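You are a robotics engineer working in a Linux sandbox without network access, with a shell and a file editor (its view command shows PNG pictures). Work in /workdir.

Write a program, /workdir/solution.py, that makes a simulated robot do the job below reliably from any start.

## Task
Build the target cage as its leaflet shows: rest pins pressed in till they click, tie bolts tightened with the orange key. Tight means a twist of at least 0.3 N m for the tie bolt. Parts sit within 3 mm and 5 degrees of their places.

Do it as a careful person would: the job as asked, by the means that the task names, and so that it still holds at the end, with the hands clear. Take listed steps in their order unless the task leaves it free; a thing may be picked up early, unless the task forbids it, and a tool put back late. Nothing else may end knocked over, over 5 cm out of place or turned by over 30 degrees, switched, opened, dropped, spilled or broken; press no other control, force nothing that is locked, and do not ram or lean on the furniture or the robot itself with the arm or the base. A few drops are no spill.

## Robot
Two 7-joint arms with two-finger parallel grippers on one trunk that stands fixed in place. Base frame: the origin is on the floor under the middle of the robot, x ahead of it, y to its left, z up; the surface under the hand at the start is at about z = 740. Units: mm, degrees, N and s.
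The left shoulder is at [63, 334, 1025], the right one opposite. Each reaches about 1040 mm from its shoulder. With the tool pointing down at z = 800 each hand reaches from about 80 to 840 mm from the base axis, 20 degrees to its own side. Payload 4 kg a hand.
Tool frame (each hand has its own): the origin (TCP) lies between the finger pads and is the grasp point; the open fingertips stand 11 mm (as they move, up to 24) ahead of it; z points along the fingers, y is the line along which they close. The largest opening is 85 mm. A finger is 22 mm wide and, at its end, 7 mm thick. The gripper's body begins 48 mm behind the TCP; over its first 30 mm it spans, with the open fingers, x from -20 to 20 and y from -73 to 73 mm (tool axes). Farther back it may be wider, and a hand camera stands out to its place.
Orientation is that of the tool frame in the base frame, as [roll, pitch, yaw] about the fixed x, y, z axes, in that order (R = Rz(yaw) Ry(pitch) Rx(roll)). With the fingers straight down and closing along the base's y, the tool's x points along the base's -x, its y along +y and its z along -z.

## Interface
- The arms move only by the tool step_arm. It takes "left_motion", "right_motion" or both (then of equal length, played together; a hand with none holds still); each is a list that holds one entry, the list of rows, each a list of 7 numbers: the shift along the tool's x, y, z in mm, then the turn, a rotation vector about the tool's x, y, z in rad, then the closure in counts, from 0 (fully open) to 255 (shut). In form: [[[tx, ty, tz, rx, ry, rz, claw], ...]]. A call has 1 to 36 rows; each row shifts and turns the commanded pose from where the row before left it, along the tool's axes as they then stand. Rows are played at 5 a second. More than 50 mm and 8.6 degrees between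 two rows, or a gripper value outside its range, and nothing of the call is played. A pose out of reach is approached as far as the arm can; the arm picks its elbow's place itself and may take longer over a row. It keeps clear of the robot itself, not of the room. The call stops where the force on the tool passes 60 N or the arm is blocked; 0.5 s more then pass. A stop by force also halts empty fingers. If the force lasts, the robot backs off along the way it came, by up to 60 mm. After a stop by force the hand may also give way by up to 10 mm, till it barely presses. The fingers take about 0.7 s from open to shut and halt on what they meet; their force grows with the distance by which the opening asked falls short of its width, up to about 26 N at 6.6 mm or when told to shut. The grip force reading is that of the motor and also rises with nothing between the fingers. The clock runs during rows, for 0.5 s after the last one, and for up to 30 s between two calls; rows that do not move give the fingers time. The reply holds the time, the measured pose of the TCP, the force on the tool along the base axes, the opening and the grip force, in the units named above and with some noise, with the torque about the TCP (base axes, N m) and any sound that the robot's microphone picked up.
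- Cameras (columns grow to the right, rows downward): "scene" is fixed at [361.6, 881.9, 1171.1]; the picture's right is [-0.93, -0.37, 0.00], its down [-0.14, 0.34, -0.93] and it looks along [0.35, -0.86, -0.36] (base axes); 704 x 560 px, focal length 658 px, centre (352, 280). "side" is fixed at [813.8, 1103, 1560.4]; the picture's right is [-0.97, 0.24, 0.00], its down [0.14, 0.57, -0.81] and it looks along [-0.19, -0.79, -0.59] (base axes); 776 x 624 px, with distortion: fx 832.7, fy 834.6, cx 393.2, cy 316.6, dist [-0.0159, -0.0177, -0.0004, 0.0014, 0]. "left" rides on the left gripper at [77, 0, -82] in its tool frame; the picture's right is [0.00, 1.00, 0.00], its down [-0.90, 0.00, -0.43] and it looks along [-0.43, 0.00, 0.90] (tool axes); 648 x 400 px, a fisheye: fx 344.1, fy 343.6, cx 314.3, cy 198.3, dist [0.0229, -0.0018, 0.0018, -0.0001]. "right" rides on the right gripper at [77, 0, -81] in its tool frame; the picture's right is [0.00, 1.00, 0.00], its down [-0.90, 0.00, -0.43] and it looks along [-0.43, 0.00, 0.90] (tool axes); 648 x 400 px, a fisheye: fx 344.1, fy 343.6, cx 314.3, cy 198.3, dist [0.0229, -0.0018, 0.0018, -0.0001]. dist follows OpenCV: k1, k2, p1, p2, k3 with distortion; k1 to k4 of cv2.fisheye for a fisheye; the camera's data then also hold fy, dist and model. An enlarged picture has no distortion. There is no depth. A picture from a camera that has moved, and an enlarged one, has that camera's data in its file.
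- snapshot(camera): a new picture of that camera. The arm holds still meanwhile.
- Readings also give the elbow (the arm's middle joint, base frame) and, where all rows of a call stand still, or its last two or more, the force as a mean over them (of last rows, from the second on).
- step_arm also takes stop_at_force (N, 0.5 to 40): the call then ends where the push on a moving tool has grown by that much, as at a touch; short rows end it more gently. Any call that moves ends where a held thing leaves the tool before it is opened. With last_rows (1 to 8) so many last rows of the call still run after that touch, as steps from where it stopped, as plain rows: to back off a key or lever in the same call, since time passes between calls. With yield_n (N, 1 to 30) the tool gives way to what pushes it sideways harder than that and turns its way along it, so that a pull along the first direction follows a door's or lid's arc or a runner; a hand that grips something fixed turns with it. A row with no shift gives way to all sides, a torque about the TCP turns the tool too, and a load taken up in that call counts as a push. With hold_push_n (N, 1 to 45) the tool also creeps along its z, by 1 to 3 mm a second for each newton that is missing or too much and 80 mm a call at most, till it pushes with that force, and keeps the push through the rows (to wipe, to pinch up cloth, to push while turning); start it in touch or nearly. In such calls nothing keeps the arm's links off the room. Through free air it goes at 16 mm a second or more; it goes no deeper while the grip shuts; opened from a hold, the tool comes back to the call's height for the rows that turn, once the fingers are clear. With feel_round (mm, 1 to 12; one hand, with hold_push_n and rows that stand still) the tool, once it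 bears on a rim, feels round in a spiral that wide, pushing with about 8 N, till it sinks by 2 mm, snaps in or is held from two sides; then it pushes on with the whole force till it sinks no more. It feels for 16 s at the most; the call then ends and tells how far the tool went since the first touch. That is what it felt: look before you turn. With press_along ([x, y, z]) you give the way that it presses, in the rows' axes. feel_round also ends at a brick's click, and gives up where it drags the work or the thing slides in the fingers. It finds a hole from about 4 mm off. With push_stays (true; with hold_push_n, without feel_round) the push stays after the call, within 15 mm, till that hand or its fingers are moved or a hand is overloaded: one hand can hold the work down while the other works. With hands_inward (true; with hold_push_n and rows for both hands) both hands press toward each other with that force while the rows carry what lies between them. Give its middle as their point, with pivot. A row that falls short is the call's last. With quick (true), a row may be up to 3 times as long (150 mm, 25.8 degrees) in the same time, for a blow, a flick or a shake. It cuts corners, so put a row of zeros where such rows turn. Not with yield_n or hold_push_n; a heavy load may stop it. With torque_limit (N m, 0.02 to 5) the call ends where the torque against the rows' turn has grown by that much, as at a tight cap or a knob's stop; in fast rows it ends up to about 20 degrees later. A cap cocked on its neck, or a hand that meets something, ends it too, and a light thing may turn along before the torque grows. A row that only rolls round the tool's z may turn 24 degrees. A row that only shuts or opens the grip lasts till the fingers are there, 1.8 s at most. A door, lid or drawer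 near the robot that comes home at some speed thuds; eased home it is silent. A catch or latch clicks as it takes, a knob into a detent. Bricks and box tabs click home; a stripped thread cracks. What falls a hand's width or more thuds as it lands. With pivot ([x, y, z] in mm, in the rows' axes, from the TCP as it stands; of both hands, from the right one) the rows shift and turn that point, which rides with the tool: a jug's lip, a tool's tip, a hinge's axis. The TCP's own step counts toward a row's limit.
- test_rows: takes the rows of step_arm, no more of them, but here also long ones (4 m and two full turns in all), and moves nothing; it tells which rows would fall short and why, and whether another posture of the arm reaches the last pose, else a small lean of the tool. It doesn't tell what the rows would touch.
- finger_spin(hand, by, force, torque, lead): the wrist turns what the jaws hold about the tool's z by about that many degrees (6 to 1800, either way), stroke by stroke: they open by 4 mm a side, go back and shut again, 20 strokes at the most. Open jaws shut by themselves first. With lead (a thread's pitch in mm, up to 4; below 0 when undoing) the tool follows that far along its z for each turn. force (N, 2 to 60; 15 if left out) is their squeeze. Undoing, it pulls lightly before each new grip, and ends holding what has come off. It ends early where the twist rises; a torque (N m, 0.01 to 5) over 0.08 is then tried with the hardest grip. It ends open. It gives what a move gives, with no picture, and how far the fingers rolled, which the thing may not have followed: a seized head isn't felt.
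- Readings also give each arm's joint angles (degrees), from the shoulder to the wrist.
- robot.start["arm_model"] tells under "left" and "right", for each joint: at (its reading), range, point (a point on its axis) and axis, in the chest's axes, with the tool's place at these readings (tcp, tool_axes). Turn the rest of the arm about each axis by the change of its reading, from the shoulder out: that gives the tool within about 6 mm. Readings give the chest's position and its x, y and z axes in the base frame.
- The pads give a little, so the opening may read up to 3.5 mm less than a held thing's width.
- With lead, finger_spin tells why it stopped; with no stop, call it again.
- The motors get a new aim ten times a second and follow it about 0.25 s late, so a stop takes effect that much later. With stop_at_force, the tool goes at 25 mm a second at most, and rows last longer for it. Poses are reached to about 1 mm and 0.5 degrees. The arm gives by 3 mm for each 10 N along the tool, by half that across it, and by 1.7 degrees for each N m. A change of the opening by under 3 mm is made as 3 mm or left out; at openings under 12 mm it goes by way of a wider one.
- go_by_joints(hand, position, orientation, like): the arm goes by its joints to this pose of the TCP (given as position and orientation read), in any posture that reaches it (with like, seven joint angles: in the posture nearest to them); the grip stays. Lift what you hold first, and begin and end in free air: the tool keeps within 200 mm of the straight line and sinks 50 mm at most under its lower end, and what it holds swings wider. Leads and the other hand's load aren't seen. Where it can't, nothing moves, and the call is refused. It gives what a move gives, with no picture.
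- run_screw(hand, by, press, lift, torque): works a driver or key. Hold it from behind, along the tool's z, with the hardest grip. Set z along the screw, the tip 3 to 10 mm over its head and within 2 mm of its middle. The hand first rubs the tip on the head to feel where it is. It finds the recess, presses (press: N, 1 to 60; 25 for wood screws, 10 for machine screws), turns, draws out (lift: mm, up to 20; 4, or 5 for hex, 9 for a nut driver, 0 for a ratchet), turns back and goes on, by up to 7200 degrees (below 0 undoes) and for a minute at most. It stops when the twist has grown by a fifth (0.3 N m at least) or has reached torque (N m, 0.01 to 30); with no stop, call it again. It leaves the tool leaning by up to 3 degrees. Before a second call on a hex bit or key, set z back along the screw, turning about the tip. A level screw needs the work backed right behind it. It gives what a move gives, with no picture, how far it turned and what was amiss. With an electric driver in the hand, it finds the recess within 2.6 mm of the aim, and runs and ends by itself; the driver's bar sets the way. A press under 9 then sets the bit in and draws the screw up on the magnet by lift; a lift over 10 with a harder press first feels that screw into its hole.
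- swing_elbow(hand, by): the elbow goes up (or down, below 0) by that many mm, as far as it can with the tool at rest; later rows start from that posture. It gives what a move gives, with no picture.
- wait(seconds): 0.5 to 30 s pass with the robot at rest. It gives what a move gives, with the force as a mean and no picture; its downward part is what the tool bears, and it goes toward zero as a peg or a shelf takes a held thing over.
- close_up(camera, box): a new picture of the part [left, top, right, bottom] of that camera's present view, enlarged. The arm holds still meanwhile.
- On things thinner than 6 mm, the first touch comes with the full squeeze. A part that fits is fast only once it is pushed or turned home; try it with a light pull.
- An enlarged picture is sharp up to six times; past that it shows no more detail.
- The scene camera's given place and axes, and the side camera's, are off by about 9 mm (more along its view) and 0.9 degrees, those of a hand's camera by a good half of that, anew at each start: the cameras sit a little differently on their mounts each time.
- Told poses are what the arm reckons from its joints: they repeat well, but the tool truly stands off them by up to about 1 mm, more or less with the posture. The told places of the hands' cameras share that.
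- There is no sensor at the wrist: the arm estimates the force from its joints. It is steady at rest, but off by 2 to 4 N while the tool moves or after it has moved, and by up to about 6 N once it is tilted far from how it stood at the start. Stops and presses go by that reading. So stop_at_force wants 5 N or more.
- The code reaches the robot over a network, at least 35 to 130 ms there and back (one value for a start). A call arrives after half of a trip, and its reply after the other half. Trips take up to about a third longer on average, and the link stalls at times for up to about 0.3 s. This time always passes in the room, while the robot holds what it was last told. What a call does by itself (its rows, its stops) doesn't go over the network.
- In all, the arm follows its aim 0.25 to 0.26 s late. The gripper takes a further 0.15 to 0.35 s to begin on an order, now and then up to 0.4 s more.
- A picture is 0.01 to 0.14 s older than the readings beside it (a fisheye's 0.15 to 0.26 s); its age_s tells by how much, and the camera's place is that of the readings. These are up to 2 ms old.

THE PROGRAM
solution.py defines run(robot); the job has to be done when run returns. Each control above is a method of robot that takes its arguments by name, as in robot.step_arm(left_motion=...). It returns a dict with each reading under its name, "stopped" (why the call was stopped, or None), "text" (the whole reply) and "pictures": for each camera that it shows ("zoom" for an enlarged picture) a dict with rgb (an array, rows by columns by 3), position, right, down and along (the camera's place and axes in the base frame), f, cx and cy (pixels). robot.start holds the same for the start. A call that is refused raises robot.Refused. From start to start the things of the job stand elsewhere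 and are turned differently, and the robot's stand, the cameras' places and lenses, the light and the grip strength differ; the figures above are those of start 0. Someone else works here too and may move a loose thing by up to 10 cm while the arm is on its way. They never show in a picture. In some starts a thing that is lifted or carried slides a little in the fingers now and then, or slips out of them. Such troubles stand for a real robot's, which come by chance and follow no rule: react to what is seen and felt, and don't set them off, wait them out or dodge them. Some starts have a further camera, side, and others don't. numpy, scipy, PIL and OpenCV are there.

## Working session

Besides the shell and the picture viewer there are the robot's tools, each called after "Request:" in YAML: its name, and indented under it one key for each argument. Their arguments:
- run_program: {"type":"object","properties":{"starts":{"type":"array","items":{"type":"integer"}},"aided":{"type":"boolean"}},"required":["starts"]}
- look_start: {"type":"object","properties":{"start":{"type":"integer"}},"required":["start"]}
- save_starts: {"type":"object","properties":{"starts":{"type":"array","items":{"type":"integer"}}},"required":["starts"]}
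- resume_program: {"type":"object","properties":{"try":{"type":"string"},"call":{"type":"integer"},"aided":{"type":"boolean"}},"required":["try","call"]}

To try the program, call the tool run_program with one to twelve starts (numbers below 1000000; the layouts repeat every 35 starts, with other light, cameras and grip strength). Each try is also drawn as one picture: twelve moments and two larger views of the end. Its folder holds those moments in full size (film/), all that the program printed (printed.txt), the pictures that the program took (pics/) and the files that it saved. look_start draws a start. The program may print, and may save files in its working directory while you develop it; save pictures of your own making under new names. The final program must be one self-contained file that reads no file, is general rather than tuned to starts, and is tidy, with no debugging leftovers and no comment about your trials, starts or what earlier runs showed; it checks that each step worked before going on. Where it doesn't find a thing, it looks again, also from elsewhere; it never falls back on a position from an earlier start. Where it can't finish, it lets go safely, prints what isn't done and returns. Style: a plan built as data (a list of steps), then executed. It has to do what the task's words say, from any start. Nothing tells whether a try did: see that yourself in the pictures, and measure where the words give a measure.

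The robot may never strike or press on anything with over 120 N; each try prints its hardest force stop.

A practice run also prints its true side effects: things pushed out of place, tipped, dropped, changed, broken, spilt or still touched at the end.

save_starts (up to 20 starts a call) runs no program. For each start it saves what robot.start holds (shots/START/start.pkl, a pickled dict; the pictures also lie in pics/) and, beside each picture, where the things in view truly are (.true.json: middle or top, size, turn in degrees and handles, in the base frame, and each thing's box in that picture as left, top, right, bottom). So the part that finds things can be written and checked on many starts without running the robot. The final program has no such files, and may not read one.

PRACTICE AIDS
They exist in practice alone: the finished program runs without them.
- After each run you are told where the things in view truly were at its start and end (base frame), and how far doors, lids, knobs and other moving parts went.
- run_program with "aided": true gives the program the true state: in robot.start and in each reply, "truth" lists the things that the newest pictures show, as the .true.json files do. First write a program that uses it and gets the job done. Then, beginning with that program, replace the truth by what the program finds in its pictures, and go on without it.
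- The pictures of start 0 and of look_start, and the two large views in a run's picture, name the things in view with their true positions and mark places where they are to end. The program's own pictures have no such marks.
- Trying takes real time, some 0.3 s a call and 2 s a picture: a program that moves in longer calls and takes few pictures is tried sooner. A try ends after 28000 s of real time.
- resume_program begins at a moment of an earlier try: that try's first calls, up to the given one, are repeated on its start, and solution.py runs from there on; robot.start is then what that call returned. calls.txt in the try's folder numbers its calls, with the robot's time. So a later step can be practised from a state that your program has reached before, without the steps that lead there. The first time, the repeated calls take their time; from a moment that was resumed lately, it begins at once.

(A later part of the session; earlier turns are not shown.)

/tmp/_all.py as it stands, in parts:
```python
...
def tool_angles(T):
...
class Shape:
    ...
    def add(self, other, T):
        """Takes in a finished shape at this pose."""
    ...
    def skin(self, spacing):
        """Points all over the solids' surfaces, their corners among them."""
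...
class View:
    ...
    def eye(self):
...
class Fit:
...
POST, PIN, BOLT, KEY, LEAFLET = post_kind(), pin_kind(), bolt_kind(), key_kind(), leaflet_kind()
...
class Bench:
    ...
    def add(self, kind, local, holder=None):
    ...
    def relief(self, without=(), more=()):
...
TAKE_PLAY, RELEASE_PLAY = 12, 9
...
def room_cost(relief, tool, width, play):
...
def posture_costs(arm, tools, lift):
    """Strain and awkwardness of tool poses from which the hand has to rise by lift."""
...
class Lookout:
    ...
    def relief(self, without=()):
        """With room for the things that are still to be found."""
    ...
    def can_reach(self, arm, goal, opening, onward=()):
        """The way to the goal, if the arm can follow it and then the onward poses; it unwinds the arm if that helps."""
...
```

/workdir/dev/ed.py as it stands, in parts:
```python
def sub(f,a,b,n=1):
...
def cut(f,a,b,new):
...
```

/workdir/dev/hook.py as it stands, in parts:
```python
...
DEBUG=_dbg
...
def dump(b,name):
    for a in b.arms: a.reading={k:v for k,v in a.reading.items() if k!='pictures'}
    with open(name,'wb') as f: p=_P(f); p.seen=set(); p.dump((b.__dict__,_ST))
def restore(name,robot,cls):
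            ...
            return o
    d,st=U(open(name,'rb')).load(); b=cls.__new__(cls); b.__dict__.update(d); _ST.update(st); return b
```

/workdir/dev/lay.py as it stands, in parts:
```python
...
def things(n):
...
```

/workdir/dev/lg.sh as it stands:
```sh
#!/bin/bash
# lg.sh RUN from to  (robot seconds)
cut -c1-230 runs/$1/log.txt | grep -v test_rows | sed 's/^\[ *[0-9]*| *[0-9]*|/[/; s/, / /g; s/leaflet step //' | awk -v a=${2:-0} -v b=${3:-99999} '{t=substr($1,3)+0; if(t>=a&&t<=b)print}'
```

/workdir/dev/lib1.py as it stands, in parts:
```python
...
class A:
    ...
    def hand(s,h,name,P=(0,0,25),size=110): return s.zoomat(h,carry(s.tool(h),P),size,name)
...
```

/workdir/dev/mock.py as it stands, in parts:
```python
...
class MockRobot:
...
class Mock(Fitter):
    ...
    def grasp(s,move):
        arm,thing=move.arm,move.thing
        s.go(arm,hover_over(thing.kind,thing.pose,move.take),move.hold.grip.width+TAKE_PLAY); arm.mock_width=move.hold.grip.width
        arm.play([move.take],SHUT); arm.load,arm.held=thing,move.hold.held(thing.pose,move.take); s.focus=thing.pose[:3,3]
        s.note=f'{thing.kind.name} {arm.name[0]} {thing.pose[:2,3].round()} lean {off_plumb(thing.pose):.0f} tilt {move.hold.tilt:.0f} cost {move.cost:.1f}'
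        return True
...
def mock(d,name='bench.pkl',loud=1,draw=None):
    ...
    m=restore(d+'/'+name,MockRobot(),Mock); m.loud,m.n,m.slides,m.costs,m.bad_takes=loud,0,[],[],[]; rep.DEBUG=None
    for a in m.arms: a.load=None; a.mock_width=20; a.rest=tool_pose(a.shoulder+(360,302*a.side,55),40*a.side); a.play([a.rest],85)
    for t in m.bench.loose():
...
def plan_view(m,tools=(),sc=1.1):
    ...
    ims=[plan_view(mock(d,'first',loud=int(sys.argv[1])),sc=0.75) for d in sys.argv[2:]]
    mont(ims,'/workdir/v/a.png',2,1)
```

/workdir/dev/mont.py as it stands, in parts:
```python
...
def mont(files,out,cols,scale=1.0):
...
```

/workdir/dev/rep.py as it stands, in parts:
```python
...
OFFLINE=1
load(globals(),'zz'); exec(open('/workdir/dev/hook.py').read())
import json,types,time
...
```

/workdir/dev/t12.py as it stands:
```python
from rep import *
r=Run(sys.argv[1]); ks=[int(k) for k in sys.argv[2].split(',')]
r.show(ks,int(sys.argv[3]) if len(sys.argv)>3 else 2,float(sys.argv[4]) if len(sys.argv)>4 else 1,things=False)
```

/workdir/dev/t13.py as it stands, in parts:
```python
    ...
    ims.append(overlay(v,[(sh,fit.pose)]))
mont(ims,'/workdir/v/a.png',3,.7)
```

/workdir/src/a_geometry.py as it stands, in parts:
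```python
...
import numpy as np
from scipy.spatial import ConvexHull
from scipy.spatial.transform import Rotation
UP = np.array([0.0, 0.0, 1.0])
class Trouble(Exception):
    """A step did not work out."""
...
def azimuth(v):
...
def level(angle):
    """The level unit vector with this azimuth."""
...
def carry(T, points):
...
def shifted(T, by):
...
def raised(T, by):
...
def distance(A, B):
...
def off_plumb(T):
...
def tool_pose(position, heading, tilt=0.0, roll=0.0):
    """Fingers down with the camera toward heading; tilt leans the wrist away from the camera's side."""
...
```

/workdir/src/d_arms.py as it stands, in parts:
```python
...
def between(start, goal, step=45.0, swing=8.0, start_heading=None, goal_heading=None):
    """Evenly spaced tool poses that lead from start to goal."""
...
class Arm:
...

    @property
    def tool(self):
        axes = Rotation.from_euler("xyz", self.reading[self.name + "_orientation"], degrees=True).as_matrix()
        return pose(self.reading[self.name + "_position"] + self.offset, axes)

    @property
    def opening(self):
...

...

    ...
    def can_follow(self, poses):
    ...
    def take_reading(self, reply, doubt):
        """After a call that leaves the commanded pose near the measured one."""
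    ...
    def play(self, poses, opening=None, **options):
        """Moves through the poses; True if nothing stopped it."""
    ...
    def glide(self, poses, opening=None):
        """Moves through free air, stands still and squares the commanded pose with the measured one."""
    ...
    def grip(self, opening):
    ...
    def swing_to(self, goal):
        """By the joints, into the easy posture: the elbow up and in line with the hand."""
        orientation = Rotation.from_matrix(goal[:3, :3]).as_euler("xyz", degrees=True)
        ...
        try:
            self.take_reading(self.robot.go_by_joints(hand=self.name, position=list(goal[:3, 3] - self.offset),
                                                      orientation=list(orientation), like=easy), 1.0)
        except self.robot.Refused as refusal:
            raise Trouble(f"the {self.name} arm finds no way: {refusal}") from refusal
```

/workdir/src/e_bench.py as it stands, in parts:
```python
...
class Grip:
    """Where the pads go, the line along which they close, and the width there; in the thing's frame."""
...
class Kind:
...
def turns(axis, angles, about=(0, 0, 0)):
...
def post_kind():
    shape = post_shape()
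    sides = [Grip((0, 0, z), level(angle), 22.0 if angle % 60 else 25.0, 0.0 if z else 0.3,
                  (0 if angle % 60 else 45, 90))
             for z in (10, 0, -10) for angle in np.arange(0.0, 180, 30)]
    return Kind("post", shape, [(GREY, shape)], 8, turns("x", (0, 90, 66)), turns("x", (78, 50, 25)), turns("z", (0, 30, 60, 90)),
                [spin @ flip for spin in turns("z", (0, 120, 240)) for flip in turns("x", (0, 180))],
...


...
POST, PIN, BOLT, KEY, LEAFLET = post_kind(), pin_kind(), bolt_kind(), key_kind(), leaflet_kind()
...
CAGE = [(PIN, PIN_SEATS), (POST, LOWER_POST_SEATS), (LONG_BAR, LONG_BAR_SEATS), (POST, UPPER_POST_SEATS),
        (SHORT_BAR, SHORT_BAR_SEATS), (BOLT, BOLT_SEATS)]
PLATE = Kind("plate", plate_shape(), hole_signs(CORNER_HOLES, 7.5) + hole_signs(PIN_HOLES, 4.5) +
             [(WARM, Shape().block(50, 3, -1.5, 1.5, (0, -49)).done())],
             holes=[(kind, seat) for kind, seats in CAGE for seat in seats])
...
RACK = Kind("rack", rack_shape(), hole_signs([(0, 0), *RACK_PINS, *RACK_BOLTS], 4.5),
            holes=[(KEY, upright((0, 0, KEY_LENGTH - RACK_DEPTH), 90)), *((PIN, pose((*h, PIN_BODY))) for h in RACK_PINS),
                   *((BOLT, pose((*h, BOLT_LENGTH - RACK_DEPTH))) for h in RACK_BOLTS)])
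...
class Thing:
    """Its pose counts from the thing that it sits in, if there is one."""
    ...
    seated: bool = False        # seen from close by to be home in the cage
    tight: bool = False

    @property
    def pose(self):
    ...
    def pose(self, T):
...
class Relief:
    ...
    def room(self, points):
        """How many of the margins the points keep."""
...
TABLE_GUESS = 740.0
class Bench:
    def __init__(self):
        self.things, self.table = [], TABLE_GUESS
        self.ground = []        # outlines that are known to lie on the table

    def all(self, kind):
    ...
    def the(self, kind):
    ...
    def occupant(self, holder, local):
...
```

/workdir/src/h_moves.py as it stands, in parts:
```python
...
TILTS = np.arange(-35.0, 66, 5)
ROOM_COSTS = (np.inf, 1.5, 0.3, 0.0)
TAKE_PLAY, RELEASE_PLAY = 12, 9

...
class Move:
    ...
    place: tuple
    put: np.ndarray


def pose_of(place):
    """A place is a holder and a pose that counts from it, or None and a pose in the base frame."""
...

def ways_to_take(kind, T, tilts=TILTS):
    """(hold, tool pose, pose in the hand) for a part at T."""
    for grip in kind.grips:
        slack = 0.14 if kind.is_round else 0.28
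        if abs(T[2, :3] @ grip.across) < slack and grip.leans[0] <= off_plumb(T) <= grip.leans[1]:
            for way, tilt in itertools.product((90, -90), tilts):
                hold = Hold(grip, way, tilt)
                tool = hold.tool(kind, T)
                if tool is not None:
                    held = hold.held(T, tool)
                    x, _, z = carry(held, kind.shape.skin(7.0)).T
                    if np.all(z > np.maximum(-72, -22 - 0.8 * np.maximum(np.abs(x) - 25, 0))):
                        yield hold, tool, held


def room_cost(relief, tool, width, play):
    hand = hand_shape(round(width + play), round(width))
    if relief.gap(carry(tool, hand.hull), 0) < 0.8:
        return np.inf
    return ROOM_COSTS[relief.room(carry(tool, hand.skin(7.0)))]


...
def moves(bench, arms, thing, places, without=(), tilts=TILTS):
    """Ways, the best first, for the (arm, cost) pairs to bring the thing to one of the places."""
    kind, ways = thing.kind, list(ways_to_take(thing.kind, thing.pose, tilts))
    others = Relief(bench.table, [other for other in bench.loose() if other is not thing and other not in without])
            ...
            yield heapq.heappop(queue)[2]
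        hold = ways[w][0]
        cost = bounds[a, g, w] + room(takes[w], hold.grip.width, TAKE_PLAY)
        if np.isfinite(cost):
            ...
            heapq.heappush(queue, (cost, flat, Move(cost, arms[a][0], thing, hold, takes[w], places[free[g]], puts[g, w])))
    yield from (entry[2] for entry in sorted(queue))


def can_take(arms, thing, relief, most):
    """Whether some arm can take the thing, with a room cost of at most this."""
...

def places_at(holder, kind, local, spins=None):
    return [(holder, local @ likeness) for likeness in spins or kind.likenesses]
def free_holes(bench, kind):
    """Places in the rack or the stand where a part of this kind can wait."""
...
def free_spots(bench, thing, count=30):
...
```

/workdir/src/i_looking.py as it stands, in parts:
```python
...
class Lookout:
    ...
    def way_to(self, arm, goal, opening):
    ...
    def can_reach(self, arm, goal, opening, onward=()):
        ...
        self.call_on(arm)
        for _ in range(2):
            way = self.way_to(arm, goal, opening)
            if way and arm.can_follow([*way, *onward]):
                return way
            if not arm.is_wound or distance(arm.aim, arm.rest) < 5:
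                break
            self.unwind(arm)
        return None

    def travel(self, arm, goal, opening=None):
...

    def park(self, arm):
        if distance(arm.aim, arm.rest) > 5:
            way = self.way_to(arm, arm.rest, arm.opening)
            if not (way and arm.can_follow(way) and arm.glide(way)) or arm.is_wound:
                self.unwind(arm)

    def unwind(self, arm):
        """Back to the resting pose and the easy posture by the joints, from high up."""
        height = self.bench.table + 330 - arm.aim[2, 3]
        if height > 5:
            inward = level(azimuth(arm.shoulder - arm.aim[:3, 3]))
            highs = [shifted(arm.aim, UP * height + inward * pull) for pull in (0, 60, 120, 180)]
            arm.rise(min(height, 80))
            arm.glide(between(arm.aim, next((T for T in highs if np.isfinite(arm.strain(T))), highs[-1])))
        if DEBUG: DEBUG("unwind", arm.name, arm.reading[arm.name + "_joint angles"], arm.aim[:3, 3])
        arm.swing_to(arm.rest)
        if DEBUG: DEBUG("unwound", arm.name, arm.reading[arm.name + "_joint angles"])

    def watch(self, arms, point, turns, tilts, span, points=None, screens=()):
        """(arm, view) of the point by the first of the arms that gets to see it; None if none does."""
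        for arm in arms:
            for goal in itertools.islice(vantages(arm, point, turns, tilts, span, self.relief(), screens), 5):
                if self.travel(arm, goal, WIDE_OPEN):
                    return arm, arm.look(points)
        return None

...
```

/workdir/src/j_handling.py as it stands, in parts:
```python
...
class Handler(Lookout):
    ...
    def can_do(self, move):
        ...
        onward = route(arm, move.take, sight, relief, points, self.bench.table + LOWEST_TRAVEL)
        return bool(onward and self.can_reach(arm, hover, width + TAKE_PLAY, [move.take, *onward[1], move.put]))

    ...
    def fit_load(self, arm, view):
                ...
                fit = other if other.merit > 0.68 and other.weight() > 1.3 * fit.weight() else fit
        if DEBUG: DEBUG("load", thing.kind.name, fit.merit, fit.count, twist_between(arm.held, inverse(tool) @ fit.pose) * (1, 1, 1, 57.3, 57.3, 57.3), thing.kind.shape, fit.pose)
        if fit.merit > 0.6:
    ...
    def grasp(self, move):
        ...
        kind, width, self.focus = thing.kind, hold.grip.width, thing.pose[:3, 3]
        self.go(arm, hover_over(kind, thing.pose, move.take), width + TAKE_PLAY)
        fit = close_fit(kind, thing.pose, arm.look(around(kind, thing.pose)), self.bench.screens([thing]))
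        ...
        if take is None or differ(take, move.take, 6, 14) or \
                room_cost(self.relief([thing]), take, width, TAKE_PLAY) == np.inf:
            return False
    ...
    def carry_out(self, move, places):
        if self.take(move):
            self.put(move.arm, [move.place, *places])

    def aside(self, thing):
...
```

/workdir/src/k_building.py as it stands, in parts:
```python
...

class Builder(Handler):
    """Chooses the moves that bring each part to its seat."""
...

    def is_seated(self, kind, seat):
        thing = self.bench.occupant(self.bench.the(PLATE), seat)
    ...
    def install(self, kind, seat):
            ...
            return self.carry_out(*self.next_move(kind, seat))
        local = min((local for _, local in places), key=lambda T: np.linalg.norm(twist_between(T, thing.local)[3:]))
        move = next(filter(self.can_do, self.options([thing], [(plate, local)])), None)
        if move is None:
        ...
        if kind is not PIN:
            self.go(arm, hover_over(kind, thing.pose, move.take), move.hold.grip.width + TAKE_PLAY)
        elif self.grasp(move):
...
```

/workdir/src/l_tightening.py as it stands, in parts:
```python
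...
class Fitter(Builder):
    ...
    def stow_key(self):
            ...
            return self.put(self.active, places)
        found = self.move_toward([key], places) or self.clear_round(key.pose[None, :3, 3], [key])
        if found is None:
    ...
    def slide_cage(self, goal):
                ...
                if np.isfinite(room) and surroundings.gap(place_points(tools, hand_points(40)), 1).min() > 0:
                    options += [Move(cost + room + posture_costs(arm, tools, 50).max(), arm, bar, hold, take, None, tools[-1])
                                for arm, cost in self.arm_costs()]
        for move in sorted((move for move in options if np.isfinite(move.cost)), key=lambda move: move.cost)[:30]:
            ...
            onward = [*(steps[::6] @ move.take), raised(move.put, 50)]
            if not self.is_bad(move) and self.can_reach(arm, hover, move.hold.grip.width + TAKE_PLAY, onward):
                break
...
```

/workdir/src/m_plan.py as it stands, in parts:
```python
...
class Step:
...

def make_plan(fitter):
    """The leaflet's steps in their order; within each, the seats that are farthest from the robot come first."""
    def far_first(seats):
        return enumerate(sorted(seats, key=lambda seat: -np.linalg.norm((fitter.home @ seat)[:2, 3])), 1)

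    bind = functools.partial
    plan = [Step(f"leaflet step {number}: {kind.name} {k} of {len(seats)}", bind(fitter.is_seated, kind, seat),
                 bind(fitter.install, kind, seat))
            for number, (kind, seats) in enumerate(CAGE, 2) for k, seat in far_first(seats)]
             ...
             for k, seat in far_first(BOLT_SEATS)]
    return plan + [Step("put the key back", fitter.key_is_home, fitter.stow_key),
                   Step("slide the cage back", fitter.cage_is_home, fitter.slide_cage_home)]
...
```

```bash
cd /workdir/dev; cat > p.py <<'E'
from ed import *
cut('d_arms.py','        try:\n            self.take_reading(self.robot.go_by_joints',None,'''        try:
            self.take_reading(self.robot.go_by_joints(hand=self.name, position=list(goal[:3, 3] - self.offset),
                                                      orientation=list(orientation), like=easy), 1.0)
        except self.robot.Refused:
            return False
        return distance(self.tool, goal) < 5
''')
sub('d_arms.py','the elbow up and in line with the hand."""','the elbow up and in line with the hand. False if it finds no way."""')
cut('i_looking.py','    def park(self','    def watch(self','''    def park(self, arm):
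        if not arm.is_resting:
            way = self.way_to(arm, arm.rest, arm.opening)
            if not (way and arm.can_follow(way) and arm.glide(way)):
                self.unwind(arm)
        if not arm.is_resting:
            raise Trouble(f"the {arm.name} arm finds no way back to its resting place")

    def unwind(self, arm):
        """Back to the resting pose and the easy posture by the joints, from high up."""
        height = self.bench.table + 330 - arm.aim[2, 3]
        if height > 15:
            inward = level(azimuth(arm.shoulder - arm.aim[:3, 3]))
            low = raised(arm.aim, min(height, 100))
            ways = [between(arm.aim, low) + between(low, shifted(arm.aim, UP * height + inward * pull)) for pull in (0, 80, 160)]
            arm.glide(next(filter(arm.can_follow, ways), ways[-1]))
        if DEBUG: DEBUG("unwind", arm.name, arm.reading[arm.name + "_joint angles"], arm.aim[:3, 3])
        for outward in (None, 10, 60):
            if outward is not None:
                arm.swing_to(tool_pose(arm.shoulder + level(arm.side * outward) * 400 + UP * 130, arm.side * outward))
            if arm.swing_to(arm.rest):
                break
            if DEBUG: DEBUG("no swing", outward)

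''')
sub('i_looking.py','if not arm.is_wound or distance(arm.aim, arm.rest) < 5:','if not arm.is_wound:')
sub('i_looking.py','''        for _ in range(2):
            way = self.way_to(arm, goal, opening)
            if way and arm.can_follow([*way, *onward]):
                return way
            if not arm.is_wound:
                break
            self.unwind(arm)
        return None
''','''        for last_try in (not arm.is_wound, True):
            way = self.way_to(arm, goal, opening)
            if way and arm.can_follow([*way, *onward]):
                return way
            if last_try:
                return None
            self.unwind(arm)
''')
sub('d_arms.py','''    @property
    def is_wound(self):''','''    @property
    def is_resting(self):
        return distance(self.aim, self.rest) < 5

    @property
    def is_wound(self):''')
sub('a_geometry.py','from scipy.spatial import ConvexHull','from scipy.optimize import linear_sum_assignment\nfrom scipy.spatial import ConvexHull')
sub('e_bench.py','''    def __init__(self):
        self.things, self.table = [], TABLE_GUESS
''','''    def __init__(self, things=(), table=TABLE_GUESS):
        self.things, self.table = list(things), table
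''')
sub('e_bench.py','    tight: bool = False\n','    tight: bool = False\n    stops: int = 0              # how often it was laid down on its way to the cage\n')
cut('h_moves.py','def can_take(','def places_at','')
cut('h_moves.py','def ways_to_take(','def room_cost','''def ways_to_take(kind, T, tilts=TILTS):
    """(hold, tool pose, pose in the hand) for a part at T."""
    return known_ways(kind, T.tobytes(), tuple(tilts))


@functools.lru_cache(64)
def known_ways(kind, pose_bytes, tilts):
    T, ways, slack = np.frombuffer(pose_bytes).reshape(4, 4), [], 0.14 if kind.is_round else 0.28
    grips = [grip for grip in kind.grips
             if abs(T[2, :3] @ grip.across) < slack and grip.leans[0] <= off_plumb(T) <= grip.leans[1]]
    for hold in itertools.starmap(Hold, itertools.product(grips, (90, -90), tilts)):
        tool = hold.tool(kind, T)
        if tool is not None:
            held = hold.held(T, tool)
            x, _, z = carry(held, kind.shape.skin(7.0)).T
            if np.all(z > np.maximum(-72, -22 - 0.8 * np.maximum(np.abs(x) - 25, 0))):
                ways.append((hold, tool, held))
    return ways


''')
sub('h_moves.py','list(ways_to_take(thing.kind, thing.pose, tilts))','ways_to_take(thing.kind, thing.pose, tilts)')
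cut('k_building.py','class Builder','    def is_seated','''AWKWARD, HOPELESS = 1.8, 20.0       # costs of moves


class Builder(Handler):
    """Chooses the moves that bring each part to its seat."""

    def __init__(self, robot):
        super().__init__(robot)
        self.efforts = {}

    @functools.cached_property
    def seats(self):
        """(kind, seat) in the leaflet's order; within each of its steps, the seats farthest from the robot come first."""
        return [(kind, seat) for kind, seats in CAGE
                for seat in sorted(seats, key=lambda seat: -np.linalg.norm((self.home @ seat)[:2, 3]))]

    def places(self, k):
        return places_at(self.bench.the(PLATE), *self.seats[k])

    def arm_costs(self):
        return [(arm, 0.0 if arm is self.active else 0.5) for arm in self.usable]

    def options(self, thing, places, count):
        return list(itertools.islice(moves(self.bench, self.arm_costs(), thing, places), count))

    def least_cost(self, bench, thing, places, without=()):
        move = next(moves(bench, [(arm, 0.0) for arm in self.usable], thing, places, without), None)
        return move.cost if move else HOPELESS

    def outlook(self, k):
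        """The bench as it will be when seat k is due, but for the parts that lie about."""
        plate, rack = self.bench.the(PLATE), self.bench.the(RACK)
        later = {KEY, *(kind for kind, _ in self.seats[k:])} - {self.seats[k][0]}
        staying = [thing for thing in self.bench.things if not thing.kind.grips or (thing.holder is rack and thing.kind in later)]
        return Bench(staying + [Thing(kind, seat, plate) for kind, seat in self.seats[:k]], self.bench.table)

    def effort(self, thing, k):
        """What it will cost to bring the thing straight to seat k."""
        key = k, thing.kind, (thing.local * (10, 10, 10, 0.3)).astype(int).tobytes()
        if key not in self.efforts:
            self.efforts[key] = self.least_cost(self.outlook(k), thing, self.places(k))
        return self.efforts[key]

    def allot(self, things, numbers):
        """(effort, thing, seat number) for the best way to share out these seats among the things."""
        efforts = np.array([[self.effort(thing, k) for k in numbers] for thing in things]).reshape(len(things), len(numbers))
        return [(efforts[i, j], things[i], numbers[j]) for i, j in zip(*linear_sum_assignment(efforts))]

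    def via(self, thing, stops, onward, limit):
        """(move, the stops) for the best move to one of the stops, if it and the onward cost from there keep the limit."""
        rests, totals = {}, []
        for move in self.options(thing, stops, 600):
            key = move.place[1].round(1).tobytes()
            if move.cost > min([limit] + [total + 0.5 for total, _ in totals]) or (key not in rests and len(rests) > 60):
                break
            if key not in rests:
                rests[key] = onward(Thing(thing.kind, *move.place[::-1]))
            totals.append((move.cost + rests[key], move))
        ranked = [move for total, move in sorted(totals, key=lambda pair: pair[0]) if total < limit]
        move = next(filter(self.can_do, ranked[:30]), None)
        return move and (move, [move.place, *(other.place for other in ranked)])

    def stage(self, thing, onward, limit=HOPELESS):
        """(move, its places) to a stop from which the onward cost is low, or to one from which the thing can be stood up."""
        if thing.stops > 3:
            return None
        holes = free_holes(self.bench, thing.kind)
        found = self.via(thing, holes, onward, limit) or self.via(thing, free_spots(self.bench, thing), onward, limit)
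        if not found and holes and limit > HOPELESS / 2 and off_plumb(thing.pose) > 20:
            found = self.via(thing, free_spots(self.bench, thing),
                             lambda there: self.least_cost(self.bench, there, holes, [thing]), limit)
        return found

    def move_toward(self, thing, places):
        """(move, its places): straight there, else to a stop where the thing can be taken afresh; None if there is none."""
        move = next(filter(self.can_do, self.options(thing, places, 30)), None)
        return (move, places) if move else self.stage(thing, lambda there: self.least_cost(self.bench, there, places, [thing]))

    def clear_round(self, points, spare=()):
        """(move, its places) that takes away the loose part that is nearest to any of the points."""
        def gap(thing):
            return np.linalg.norm((carry(thing.pose, thing.kind.shape.skin(7.0))[:, None] - points)[..., :2], axis=-1).min()

        lasts = {kind: k for k, (kind, _) in enumerate(self.seats)}
        near = [thing for thing in self.bench.loose() if thing not in spare and thing.kind in lasts and gap(thing) < 90]
        for thing in sorted(near, key=gap):
            def onward(there):
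                return self.effort(there, lasts[there.kind]) + 3 * (gap(there) < 90)

            if found := self.stage(thing, onward):
                return found
        return None

    def next_move(self, k):
        """(move, its places): first for any part that the growing cage would put out of reach, then for seat k."""
        loose, kind = self.bench.loose(), self.seats[k][0]
        due = {other: [j for j in range(k, len(self.seats)) if self.seats[j][0] is other] for other, _ in self.seats[k:]}
        for other, numbers in due.items():
            for effort, thing, j in self.allot([thing for thing in loose if thing.kind is other], numbers):
                if effort > AWKWARD and (found := self.stage(thing, functools.partial(self.effort, k=j), effort - 0.8)):
                    return found
        parts, ranked = [thing for thing in loose if thing.kind is kind], []
        for thing in parts:
            rest = sum(entry[0] for entry in self.allot([other for other in parts if other is not thing], due[kind][1:]))
            ranked += [(move.cost + rest, move) for move in self.options(thing, self.places(k), 20)]
        move = next(filter(self.can_do, [move for _, move in sorted(ranked, key=lambda pair: pair[0])[:50]]), None)
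        if move:
            return move, self.places(k)
        for thing in parts:
            if found := self.move_toward(thing, self.places(k)):
                return found
        found = self.clear_round(np.array([thing.pose[:3, 3] for thing in parts] + [pose_of(self.places(k)[0])[:3, 3]]))
        if not found:
            raise Trouble(f"there is no way to bring a {kind.name} to its seat")
        return found

''')
cut('k_building.py','    def is_seated','        local = min(','''    def is_seated(self, k):
        thing = self.bench.occupant(self.bench.the(PLATE), self.seats[k][1])
        return thing is not None and thing.seated

    def install(self, k):
        """One more move toward having a part home in seat k."""
        (kind, seat), plate, places = self.seats[k], self.bench.the(PLATE), self.places(k)
        thing = self.bench.occupant(plate, seat)
        if thing is None:
            return self.carry_out(*self.next_move(k))
''')
sub('k_building.py','self.options([thing], [(plate, local)])','self.options(thing, [(plate, local)], 30)')
sub('j_handling.py','''        if self.take(move):
''','''        if self.take(move):
            move.thing.stops += move.place[0] is not self.bench.the(PLATE) and move.thing.kind is not KEY
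''')
sub('l_tightening.py','self.move_toward([key], places)','self.move_toward(key, places)')
cut('m_plan.py','def make_plan','    return plan + [','''def make_plan(fitter):
    """The leaflet's steps in their order."""
    bind, numbers = functools.partial, {id(seat): number for number, (_, seats) in enumerate(CAGE, 2) for seat in seats}
    plan = [Step(f"leaflet step {numbers[id(seat)]}: the {kind.name} at {seat[0, 3]:.0f}, {seat[1, 3]:.0f} on the plate",
                 bind(fitter.is_seated, k), bind(fitter.install, k)) for k, (kind, seat) in enumerate(fitter.seats)]
    plan += [Step(f"tighten the tie bolt at {seat[0, 3]:.0f}, {seat[1, 3]:.0f}", bind(fitter.is_tight, seat), bind(fitter.tighten, seat))
             for kind, seat in fitter.seats if kind is BOLT]
''')
sub('/workdir/dev/hook.py',"b.__dict__.update(d); _ST","b.__dict__.update(d); b.efforts={}; b.__dict__.pop('seats',0); _ST")
sub('/workdir/dev/hook.py',"p.dump((b.__dict__,_ST))","p.dump(({k:v for k,v in b.__dict__.items() if k not in('efforts','seats')},_ST))")
sub('/workdir/dev/mock.py',"    mont(ims,'/workdir/v/a.png',2,1)","    mont(ims,'/workdir/v/a.png',3,.7)")
sub('/workdir/dev/mock.py',"a.play([a.rest],85)","a.play([a.rest],85); a.held=np.eye(4)")
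E
python3 p.py; ./b.sh e9; (python3 mock.py 1 019_start{42,24,3,1} 018_start0 020_start{2,5,6} > /tmp/m1 2>&1 & python3 mock.py 1 020_start{9,12,15,17,18,20,28,33} > /tmp/m2 2>&1; wait); cat /tmp/m1 /tmp/m2 | grep -v "slide \[\|key"
```

```text
019_start42 FAIL leaflet step 6: the short bar at -80, 0 on the plate: there is no way to bring a short bar to its seat moves 14 slides [] worst 2.8 cpu 13 slowest 3
    post l [844. 257.] lean 90 tilt 35 cost 1.4 -> table [612. 294.]
    post l [685. 352.] lean 90 tilt 10 cost 0.3 -> table [572. 154.]
019_start24 FAIL leaflet step 6: the short bar at 80, 0 on the plate: there is no way to bring a short bar to its seat moves 16 slides [] worst 2.3 cpu 22 slowest 3
    post l [779. 228.] lean 65 tilt 30 cost 0.4 -> table [574. 282.]
019_start3 ok moves 21 slides [[-205.0, -44.0], [205.0, 44.0]] worst 1.4 cpu 11 slowest 3
    short bar l [627.  49.] lean 0 tilt 25 cost 2.0 -> table [554. -65.]
    short bar r [554. -65.] lean 0 tilt 10 cost 0.0 -> table [514.  75.]
019_start1 FAIL leaflet step 5: the post at 80, -36 on the plate: there is no way to bring a post to its seat moves 14 slides [] worst 2.1 cpu 16 slowest 3
    short bar l [581.  69.] lean 0 tilt 10 cost 0.3 -> table [581. 329.]
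018_start0 FAIL leaflet step 5: the post at 80, -36 on the plate: there is no way to bring a post to its seat moves 13 slides [] worst 2.3 cpu 17 slowest 5
020_start2 FAIL leaflet step 6: the short bar at -80, 0 on the plate: there is no way to bring a short bar to its seat moves 14 slides [] worst 2.3 cpu 12 slowest 4
    post l [745. 234.] lean 66 tilt -10 cost 2.2 -> post stand [666. 353.]
    short bar l [593. 143.] lean 0 tilt 10 cost 0.7 -> table [572. 162.]
020_start5 ok moves 22 slides [[-103.0, 22.0], [103.0, -22.0]] worst 2.2 cpu 10 slowest 2
    short bar l [538. 113.] lean 0 tilt 10 cost 1.1 -> table [627. 292.]
020_start6 ok moves 22 slides [[-73.0, 16.0], [73.0, -16.0]] worst 1.5 cpu 11 slowest 3
020_start9 ok moves 20 slides [[-66.0, -35.0], [66.0, 35.0]] worst 1.4 cpu 11 slowest 3
    short bar r [ 239. -452.] lean 0 tilt -35 cost 1.9 -> table [ 484. -284.]
020_start12 ok moves 21 slides [] worst 1.9 cpu 13 slowest 2
    short bar l [581.  27.] lean 0 tilt 10 cost 0.3 -> table [567. 173.]
020_start15 ok moves 21 slides [[-141.0, -51.0], [141.0, 51.0]] worst 1.7 cpu 12 slowest 4
    post l [777. 273.] lean 66 tilt 25 cost 0.6 -> table [458. -48.]
    short bar l [585.  -9.] lean 0 tilt 10 cost 0.3 -> table [678. 292.]
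    short bar l [588. 141.] lean 0 tilt 10 cost 1.5 -> table [578. 252.]
020_start17 ok moves 23 slides [[-132.0, 28.0], [132.0, -28.0]] worst 1.7 cpu 14 slowest 3
020_start18 ok moves 20 slides [[-132.0, -28.0], [132.0, 28.0]] worst 1.9 cpu 20 slowest 4
020_start20 FAIL leaflet step 6: the short bar at -80, 0 on the plate: there is no way to bring a short bar to its seat moves 14 slides [] worst 1.4 cpu 9 slowest 2
    long bar r [474. -37.] lean 0 tilt 25 cost 2.8 -> table [654. 207.]
    long bar r [654. 207.] lean 0 tilt 40 cost 1.3 -> table [654. 207.]
    long bar r [654. 207.] lean 0 tilt 40 cost 1.3 -> table [654. 207.]
    long bar r [654. 207.] lean 0 tilt 40 cost 1.3 -> table [654. 207.]
    long bar r [520.  21.] lean 0 tilt 10 cost 0.0 -> table [514.  67.]
    long bar r [514.  67.] lean 0 tilt 10 cost 0.0 -> table [514.  67.]
    long bar r [514.  67.] lean 0 tilt 10 cost 0.0 -> table [514.  67.]
    long bar r [514.  67.] lean 0 tilt 10 cost 0.0 -> table [514.  67.]
    short bar r [581.  95.] lean 0 tilt 10 cost 0.5 -> table [494. -93.]
    post r [727. 254.] lean 0 tilt 55 cost 1.2 -> post stand [553. 255.]
020_start28 FAIL leaflet step 4: the long bar at 0, 36 on the plate: there is no way to bring a long bar to its seat moves 17 slides [] worst 2.8 cpu 18 slowest 2
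020_start33 ok moves 21 slides [[-66.0, 35.0], [66.0, -35.0]] worst 1.5 cpu 9 slowest 2
```

```bash
cd /workdir/dev; cat > t30.py <<'E'
from mock import *
ims=[]
for d in sys.argv[1:]:
    m=mock(d,'first',loud=0); b=m.bench; k=next(k for k in range(19) if not m.is_seated(k)); kind=m.seats[k][0]
    ims.append(plan_view(m,sc=.75))
    d0=sorted(glob.glob(f'/workdir/runs/{d}'))[0]
    m0=restore(d0+'/'+min(glob.glob('ck*.pkl',root_dir=d0),key=lambda f:int(f[2:-4])),MockRobot(),Mock); ims.append(plan_view(m0,sc=.75))
    for th in [t for t in b.loose() if t.kind is kind]:
        ways=list(ways_to_take(kind,th.pose)); rel=b.relief([th])
        print(' ',th.pose[:3,3].round(),'lean %.0f'%off_plumb(th.pose),len(ways),'effort',m.effort(th,k),'now',m.least_cost(b,th,m.places(k)))
        takes=np.array([w[1] for w in ways]); room=np.array([room_cost(rel,w[1],w[0].grip.width,TAKE_PLAY) for w in ways])
        for arm in m.usable:
            pc=posture_costs(arm,takes,45); ok=np.isfinite(pc+room)
            print('    ',arm.name,'posture',np.isfinite(pc).sum(),'room',np.isfinite(room).sum(),'both',ok.sum(),sorted({(round(tool_angles(takes[k])[0]),int(ways[k][0].tilt)) for k in np.flatnonzero(ok)})[:8])
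mont(ims,'/workdir/v/a.png',4,.6)
E
python3 t30.py 019_start42 019_start24 019_start1 018_start0 020_start2 020_start20
```

```text
019_start42 FAIL leaflet step 6: the short bar at -80, 0 on the plate: there is no way to bring a short bar to its seat moves 14 slides [] worst 2.8 cpu 14 slowest 4
  [475. -97. 747.] lean 0 160 effort 20.0 now 20.0
     right posture 160 room 0 both 0 []
     left posture 137 room 0 both 0 []
019_start24 FAIL leaflet step 6: the short bar at 80, 0 on the plate: there is no way to bring a short bar to its seat moves 16 slides [] worst 2.3 cpu 23 slowest 3
  [627.   2. 748.] lean 0 160 effort 20.0 now 20.0
     right posture 117 room 0 both 0 []
     left posture 119 room 0 both 0 []
019_start1 FAIL leaflet step 5: the post at 80, -36 on the plate: there is no way to bring a post to its seat moves 14 slides [] worst 2.1 cpu 19 slowest 4
  [832. 260. 770.] lean 0 288 effort 20.0 now 20.0
     right posture 9 room 45 both 0 []
     left posture 62 room 45 both 0 []
018_start0 FAIL leaflet step 5: the post at 80, -36 on the plate: there is no way to bring a post to its seat moves 13 slides [] worst 2.3 cpu 20 slowest 6
  [886. 371. 770.] lean 0 288 effort 20.0 now 20.0
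     right posture 0 room 53 both 0 []
     left posture 36 room 53 both 0 []
020_start2 FAIL leaflet step 6: the short bar at -80, 0 on the plate: there is no way to bring a short bar to its seat moves 14 slides [] worst 2.3 cpu 13 slowest 4
  [577.  28. 748.] lean 0 160 effort 20.0 now 20.0
     right posture 129 room 0 both 0 []
     left posture 153 room 0 both 0 []
020_start20 FAIL leaflet step 6: the short bar at -80, 0 on the plate: there is no way to bring a short bar to its seat moves 14 slides [] worst 1.4 cpu 10 slowest 3
  [ 592. -104.  748.] lean 0 160 effort 20.0 now 20.0
     right posture 160 room 0 both 0 []
     left posture 93 room 0 both 0 []
```

View /workdir/v/a.png

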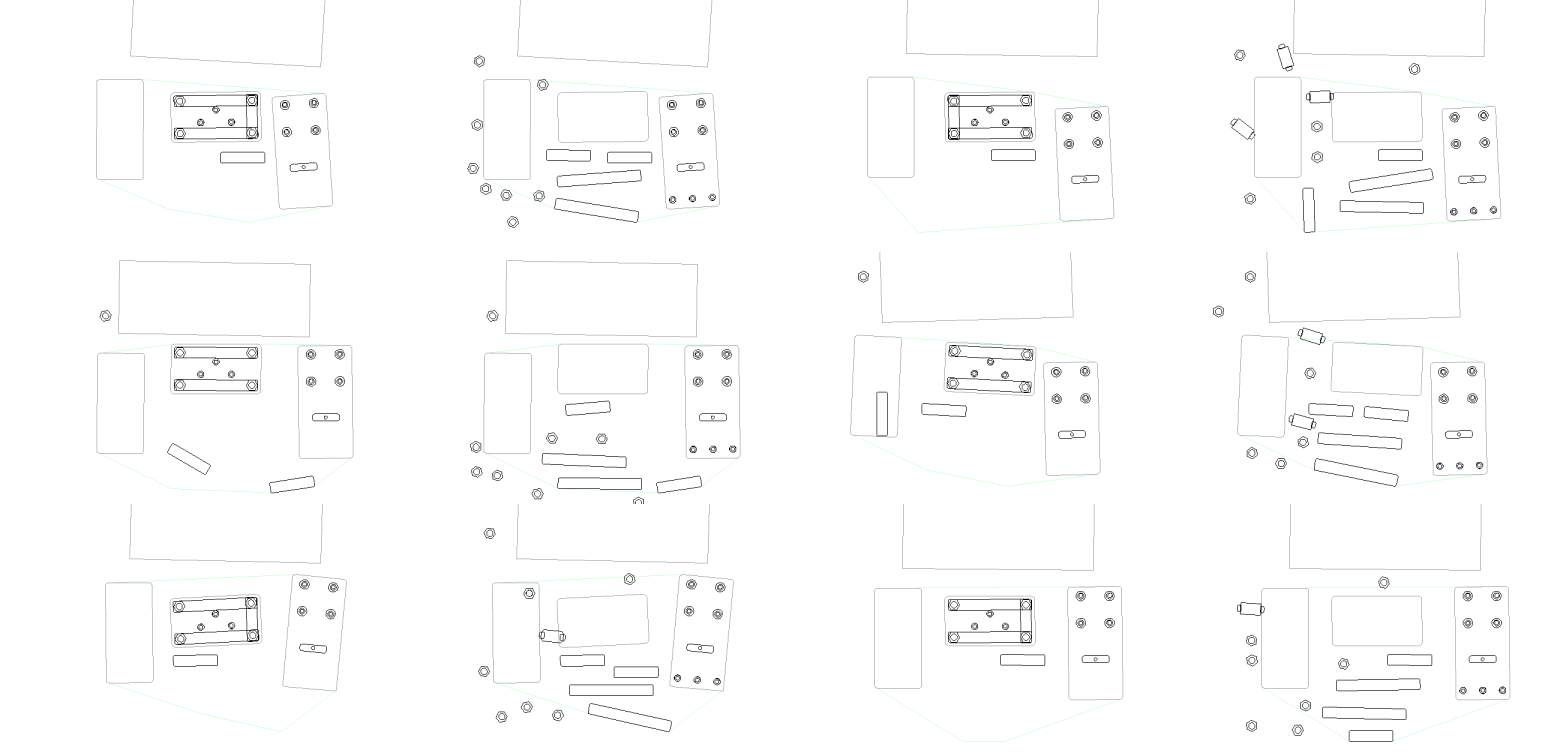

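```bash
cd /workdir/dev; cat > t31.py <<'E'
from mock import *
def first(d):
    d0=sorted(glob.glob(f'/workdir/runs/{d}'))[0]
    m=restore(d0+'/'+min(glob.glob('ck*.pkl',root_dir=d0),key=lambda f:int(f[2:-4])),MockRobot(),Mock)
    for a in m.arms: a.load=None; a.mock_width=20; a.rest=tool_pose(a.shoulder+(360,302*a.side,55),40*a.side); a.play([a.rest],85); a.held=np.eye(4)
    for t in m.bench.loose():
        sunk=m.bench.table-carry(t.pose,t.kind.shape.hull)[:,2].min()
        if t.holder is None and sunk>-3: t.pose=raised(t.pose,sunk)
    return m
def rng(takes,ways,ok):
    d={}
    for k in np.flatnonzero(ok): d.setdefault(round(tool_angles(takes[k])[0]),set()).add(int(ways[k][0].tilt))
    return {h:(min(t),max(t)) for h,t in sorted(d.items())}
def show(d,xy):
    m=first(d); b=m.bench; th=min(b.loose(),key=lambda t:np.linalg.norm(t.pose[:2,3]-xy))
    ways=ways_to_take(th.kind,th.pose); rel=b.relief([th]); takes=np.array([w[1] for w in ways]); room=np.array([room_cost(rel,w[1],w[0].grip.width,TAKE_PLAY) for w in ways])
    print(d,th.kind.name,th.pose[:3,3],'leaflet',b.the(LEAFLET).pose[:3,3]); print('  room',rng(takes,ways,np.isfinite(room)))
    for a in m.usable: print('  ',a.name,rng(takes,ways,np.isfinite(posture_costs(a,takes,45))))
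    return m,th
if __name__=='__main__':
    show('019_start1',(832,260)); show('018_start0',(886,371))
    for d,xy in (('019_start42',(475,-97)),('019_start24',(627,2)),('020_start2',(577,28)),('020_start20',(592,-104))):
        m,th=show(d,xy); print('  effort',m.effort(th,13),m.effort(th,14)); sp=free_spots(m.bench,th); print('  spots',len(sp),len(m.options(th,sp,600)),sorted({round(m.effort(Thing(th.kind,p[1]),14),1) for p in sp})[:6])
E
python3 t31.py
```

```text
019_start1 post [832.45 260.37 769.9 ] leaflet [790.05  19.28 739.29]
  room {-79: (10, 65), 101: (-35, 0)}
   right {41: (55, 65)}
   left {-139: (-35, -20), -19: (15, 65), 41: (20, 65)}
018_start0 post [885.88 371.1  769.6 ] leaflet [790.46 117.14 740.73]
  room {-122: (40, 65), -62: (35, 60), 58: (-35, -20), 118: (-35, -20)}
   right {}
   left {-2: (25, 65), 58: (50, 65)}
019_start42 short bar [474.84 -97.18 747.43] leaflet [689.07 -59.34 739.7 ]
  room {}
   right {-90: (-35, 40), 90: (-35, 40)}
   left {-90: (-30, 40), 90: (-35, 30)}
  effort 20.0 20.0
  spots 20 0 [np.float64(0.0)]
019_start24 short bar [626.51   2.07 748.15] leaflet [849.27  27.56 739.95]
  room {}
   right {-90: (-35, 20), 90: (-20, 40)}
   left {-90: (-25, 40), 90: (-35, 25)}
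  effort 20.0 20.0
  spots 28 0 [np.float64(0.2), np.float64(0.3), np.float64(0.4), np.float64(0.6)]
020_start2 short bar [576.74  28.46 748.49] leaflet [798.62 -37.67 740.53]
  room {}
   right {-90: (-35, 30), 90: (-30, 40)}
   left {-90: (-35, 40), 90: (-35, 40)}
  effort 20.0 20.0
  spots 14 0 [np.float64(0.0)]
020_start20 short bar [ 591.61 -103.74  747.96] leaflet [793.03 -48.34 741.24]
  room {}
   right {-91: (-35, 40), 89: (-35, 40)}
   left {-91: (-10, 40), 89: (-35, 10)}
  effort 20.0 20.0
  spots 6 0 [np.float64(0.0), np.float64(0.8)]
```

```bash
cd /workdir/dev; cat > p.py <<'E'
from ed import *
cut('e_bench.py','    sides = [Grip(','    return Kind("post"','''    sides = [Grip((0, 0, z), level(angle), width, cost + 0.3 * (z == 0), leans) for z in (10, 0, -10)
             for first, width, cost, leans in ((30, 22.0, 0.0, (0, 90)), (0, 25.0, 0.0, (45, 90)), (0, 25.0, 1.0, (0, 45)))
             for angle in (first, first + 60.0, first + 120.0)]
''')
sub('h_moves.py','TAKE_PLAY, RELEASE_PLAY = 12, 9','TAKE_PLAY, NARROW_PLAY, RELEASE_PLAY = 12, 6, 9       # by how much the fingers stand wider than the part')
sub('h_moves.py','''    put: np.ndarray

''','''    put: np.ndarray
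    opening: float      # on the way to the part

''')
cut('h_moves.py','        hold = ways[w][0]\n','    yield from (entry','''        hold, play = ways[w][0], TAKE_PLAY
        cost = room(takes[w], hold.grip.width, play)
        if cost > 1:
            cost, play = min((cost, play), (room(takes[w], hold.grip.width, NARROW_PLAY) + 0.6, NARROW_PLAY))
        if np.isfinite(cost):
            cost += bounds[a, g, w] + room(puts[g, w], hold.grip.width, RELEASE_PLAY)
        if np.isfinite(cost):
            move = Move(cost, arms[a][0], thing, hold, takes[w], places[free[g]], puts[g, w], hold.grip.width + play)
            heapq.heappush(queue, (cost, flat, move))
''')
sub('j_handling.py','self.can_reach(arm, hover, width + TAKE_PLAY,','self.can_reach(arm, hover, move.opening,')
sub('j_handling.py','hover_over(kind, thing.pose, move.take), width + TAKE_PLAY)','hover_over(kind, thing.pose, move.take), move.opening)')
sub('j_handling.py','take, width, TAKE_PLAY) == np.inf','take, width, move.opening - width - 3) == np.inf')
sub('k_building.py','move.hold.grip.width + TAKE_PLAY)','move.opening)')
sub('l_tightening.py','move.hold.grip.width + TAKE_PLAY, onward','move.opening, onward')
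sub('l_tightening.py','''                    options += [Move(cost + room + posture_costs(arm, tools, 50).max(), arm, bar, hold, take, None, tools[-1])
                                for arm, cost in self.arm_costs()]''','''                    options += [Move(cost + room + posture_costs(arm, tools, 50).max(), arm, bar, hold, take, None, tools[-1],
                                     hold.grip.width + TAKE_PLAY) for arm, cost in self.arm_costs()]''')
sub('j_handling.py','''        if DEBUG: DEBUG("load"''','''        if thing.kind is POST and fit.merit < 0.7:
            others = [best(arm.held @ spin, [0], [0], [side], 2.5) for spin in turns("z", (-30, -15, 15, 30))]
            fit = max([fit, *(other for other in others if other.merit > 0.7)], key=Fit.weight)
        if DEBUG: DEBUG("load"''')
sub('/workdir/dev/mock.py','move.hold.grip.width+TAKE_PLAY','move.opening')
sub('/workdir/dev/mock.py',"cost {move.cost:.1f}'","w {move.hold.grip.width:.0f}+{move.opening-move.hold.grip.width:.0f} cost {move.cost:.1f}'")
E
python3 p.py; ./b.sh e9; cat > mk.sh <<'E'
#!/bin/bash
cd /workdir/dev; L=${1:-1}; shift
A=("$@"); [ ${#A[@]} = 0 ] && A=(019_start{42,24,3,1} 018_start0 020_start{2,5,6,9,12,15,17,18,20,28,33})
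n=${#A[@]}; h=$(((n+1)/2))
(python3 mock.py $L "${A[@]:0:h}" > /tmp/m1 2>&1 & python3 mock.py $L "${A[@]:h}" > /tmp/m2 2>&1; wait); cat /tmp/m1 /tmp/m2 | grep -v "slide \[\|key"
E
chmod +x mk.sh; ./mk.sh 1
```

```text
    short bar r [475. -97.] lean 0 tilt 15 w 24+6 cost 3.4 -> table [485. 182.]
019_start42 ok moves 23 slides [] worst 3.4 cpu 16 slowest 4
    post l [844. 257.] lean 90 tilt 25 w 25+6 cost 1.2 -> table [612. 294.]
    post l [685. 352.] lean 90 tilt 10 w 25+12 cost 0.3 -> table [572. 154.]
    short bar l [627.   2.] lean 0 tilt 15 w 24+6 cost 2.1 -> table [712. 294.]
    post l [779. 228.] lean 65 tilt 30 w 25+12 cost 0.4 -> table [574. 282.]
019_start3 ok moves 21 slides [[-205.0, -44.0], [205.0, 44.0]] worst 1.4 cpu 14 slowest 4
    short bar l [627.  49.] lean 0 tilt 25 w 24+6 cost 1.4 -> table [554. -65.]
019_start1 ok moves 21 slides [[-183.0, -67.0], [183.0, 67.0]] worst 3.0 cpu 34 slowest 6
    short bar l [581.  69.] lean 0 tilt 10 w 24+12 cost 0.3 -> table [581. 329.]
018_start0 ok moves 21 slides [[-106.0, 56.0], [106.0, -56.0]] worst 2.6 cpu 30 slowest 7
    short bar l [577.  28.] lean 0 tilt 10 w 24+6 cost 2.5 -> table [585. 183.]
020_start2 ok moves 21 slides [[-147.0, -31.0], [147.0, 31.0]] worst 2.5 cpu 18 slowest 5
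    short bar l [593. 143.] lean 0 tilt 10 w 24+12 cost 0.7 -> table [572. 162.]
020_start5 ok moves 21 slides [[-103.0, 22.0], [103.0, -22.0]] worst 3.2 cpu 14 slowest 3
    short bar l [538. 113.] lean 0 tilt 10 w 24+6 cost 0.9 -> table [527. 272.]
020_start6 ok moves 22 slides [[-73.0, 16.0], [73.0, -16.0]] worst 1.5 cpu 13 slowest 4
020_start9 ok moves 20 slides [[-66.0, -35.0], [66.0, 35.0]] worst 1.4 cpu 12 slowest 4
    short bar r [ 239. -452.] lean 0 tilt -35 w 24+12 cost 1.9 -> table [ 484. -284.]
020_start12 ok moves 21 slides [] worst 1.9 cpu 14 slowest 3
    short bar l [581.  27.] lean 0 tilt 10 w 24+12 cost 0.3 -> table [567. 173.]
020_start15 ok moves 21 slides [[-141.0, -51.0], [141.0, 51.0]] worst 1.7 cpu 14 slowest 4
    post l [777. 273.] lean 66 tilt 25 w 25+12 cost 0.6 -> table [458. -48.]
    short bar l [585.  -9.] lean 0 tilt 10 w 24+12 cost 0.3 -> table [678. 292.]
    short bar l [588. 141.] lean 0 tilt 10 w 24+6 cost 0.9 -> table [578. 272.]
020_start17 ok moves 23 slides [[-132.0, 28.0], [132.0, -28.0]] worst 1.7 cpu 18 slowest 4
020_start18 ok moves 20 slides [[-132.0, -28.0], [132.0, 28.0]] worst 1.9 cpu 27 slowest 6
    short bar l [ 592. -104.] lean 0 tilt 20 w 24+6 cost 1.7 -> table [ 478. -151.]
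020_start20 ok moves 21 slides [[-141.0, -51.0], [141.0, 51.0]] worst 1.7 cpu 13 slowest 3
    long bar r [474. -37.] lean 0 tilt 25 w 24+6 cost 2.2 -> table [654. 207.]
    long bar r [654. 207.] lean 0 tilt 40 w 24+12 cost 1.3 -> table [654. 207.]
    long bar r [654. 207.] lean 0 tilt 40 w 24+12 cost 1.3 -> table [654. 207.]
    long bar r [654. 207.] lean 0 tilt 40 w 24+12 cost 1.3 -> table [654. 207.]
    long bar r [520.  21.] lean 0 tilt 10 w 24+12 cost 0.0 -> table [514.  67.]
    long bar r [514.  67.] lean 0 tilt 10 w 24+12 cost 0.0 -> table [514.  67.]
    long bar r [514.  67.] lean 0 tilt 10 w 24+12 cost 0.0 -> table [514.  67.]
    long bar r [514.  67.] lean 0 tilt 10 w 24+12 cost 0.0 -> table [514.  67.]
    short bar r [581.  95.] lean 0 tilt 10 w 24+12 cost 0.5 -> table [494. -93.]
    post r [727. 254.] lean 0 tilt 55 w 22+12 cost 1.2 -> post stand [553. 255.]
020_start28 FAIL leaflet step 4: the long bar at 0, 36 on the plate: there is no way to bring a long bar to its seat moves 17 slides [] worst 2.2 cpu 26 slowest 4
020_start33 ok moves 21 slides [[-66.0, 35.0], [66.0, -35.0]] worst 1.5 cpu 13 slowest 4
```

```bash
cd /workdir/dev; grep start24 /tmp/m1; sed -i 's/grep -v "slide \\\[\\|key"/grep -v "^    slide\\|^    key"/' mk.sh; ./lg.sh 020_start28 45 105 | cut -c1-200; python3 t12.py 020_start28 5,6,7,8,9,10,11,12,13,14 5 0.4
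```

```text
019_start24 FAIL tighten the tie bolt at -80, 36: the cage can't be slid to where the key reaches its bolts moves 22 slides [] worst 2.3 cpu 23 slowest 4cut: runs/020_start28/log.txt: No such file or directory
```

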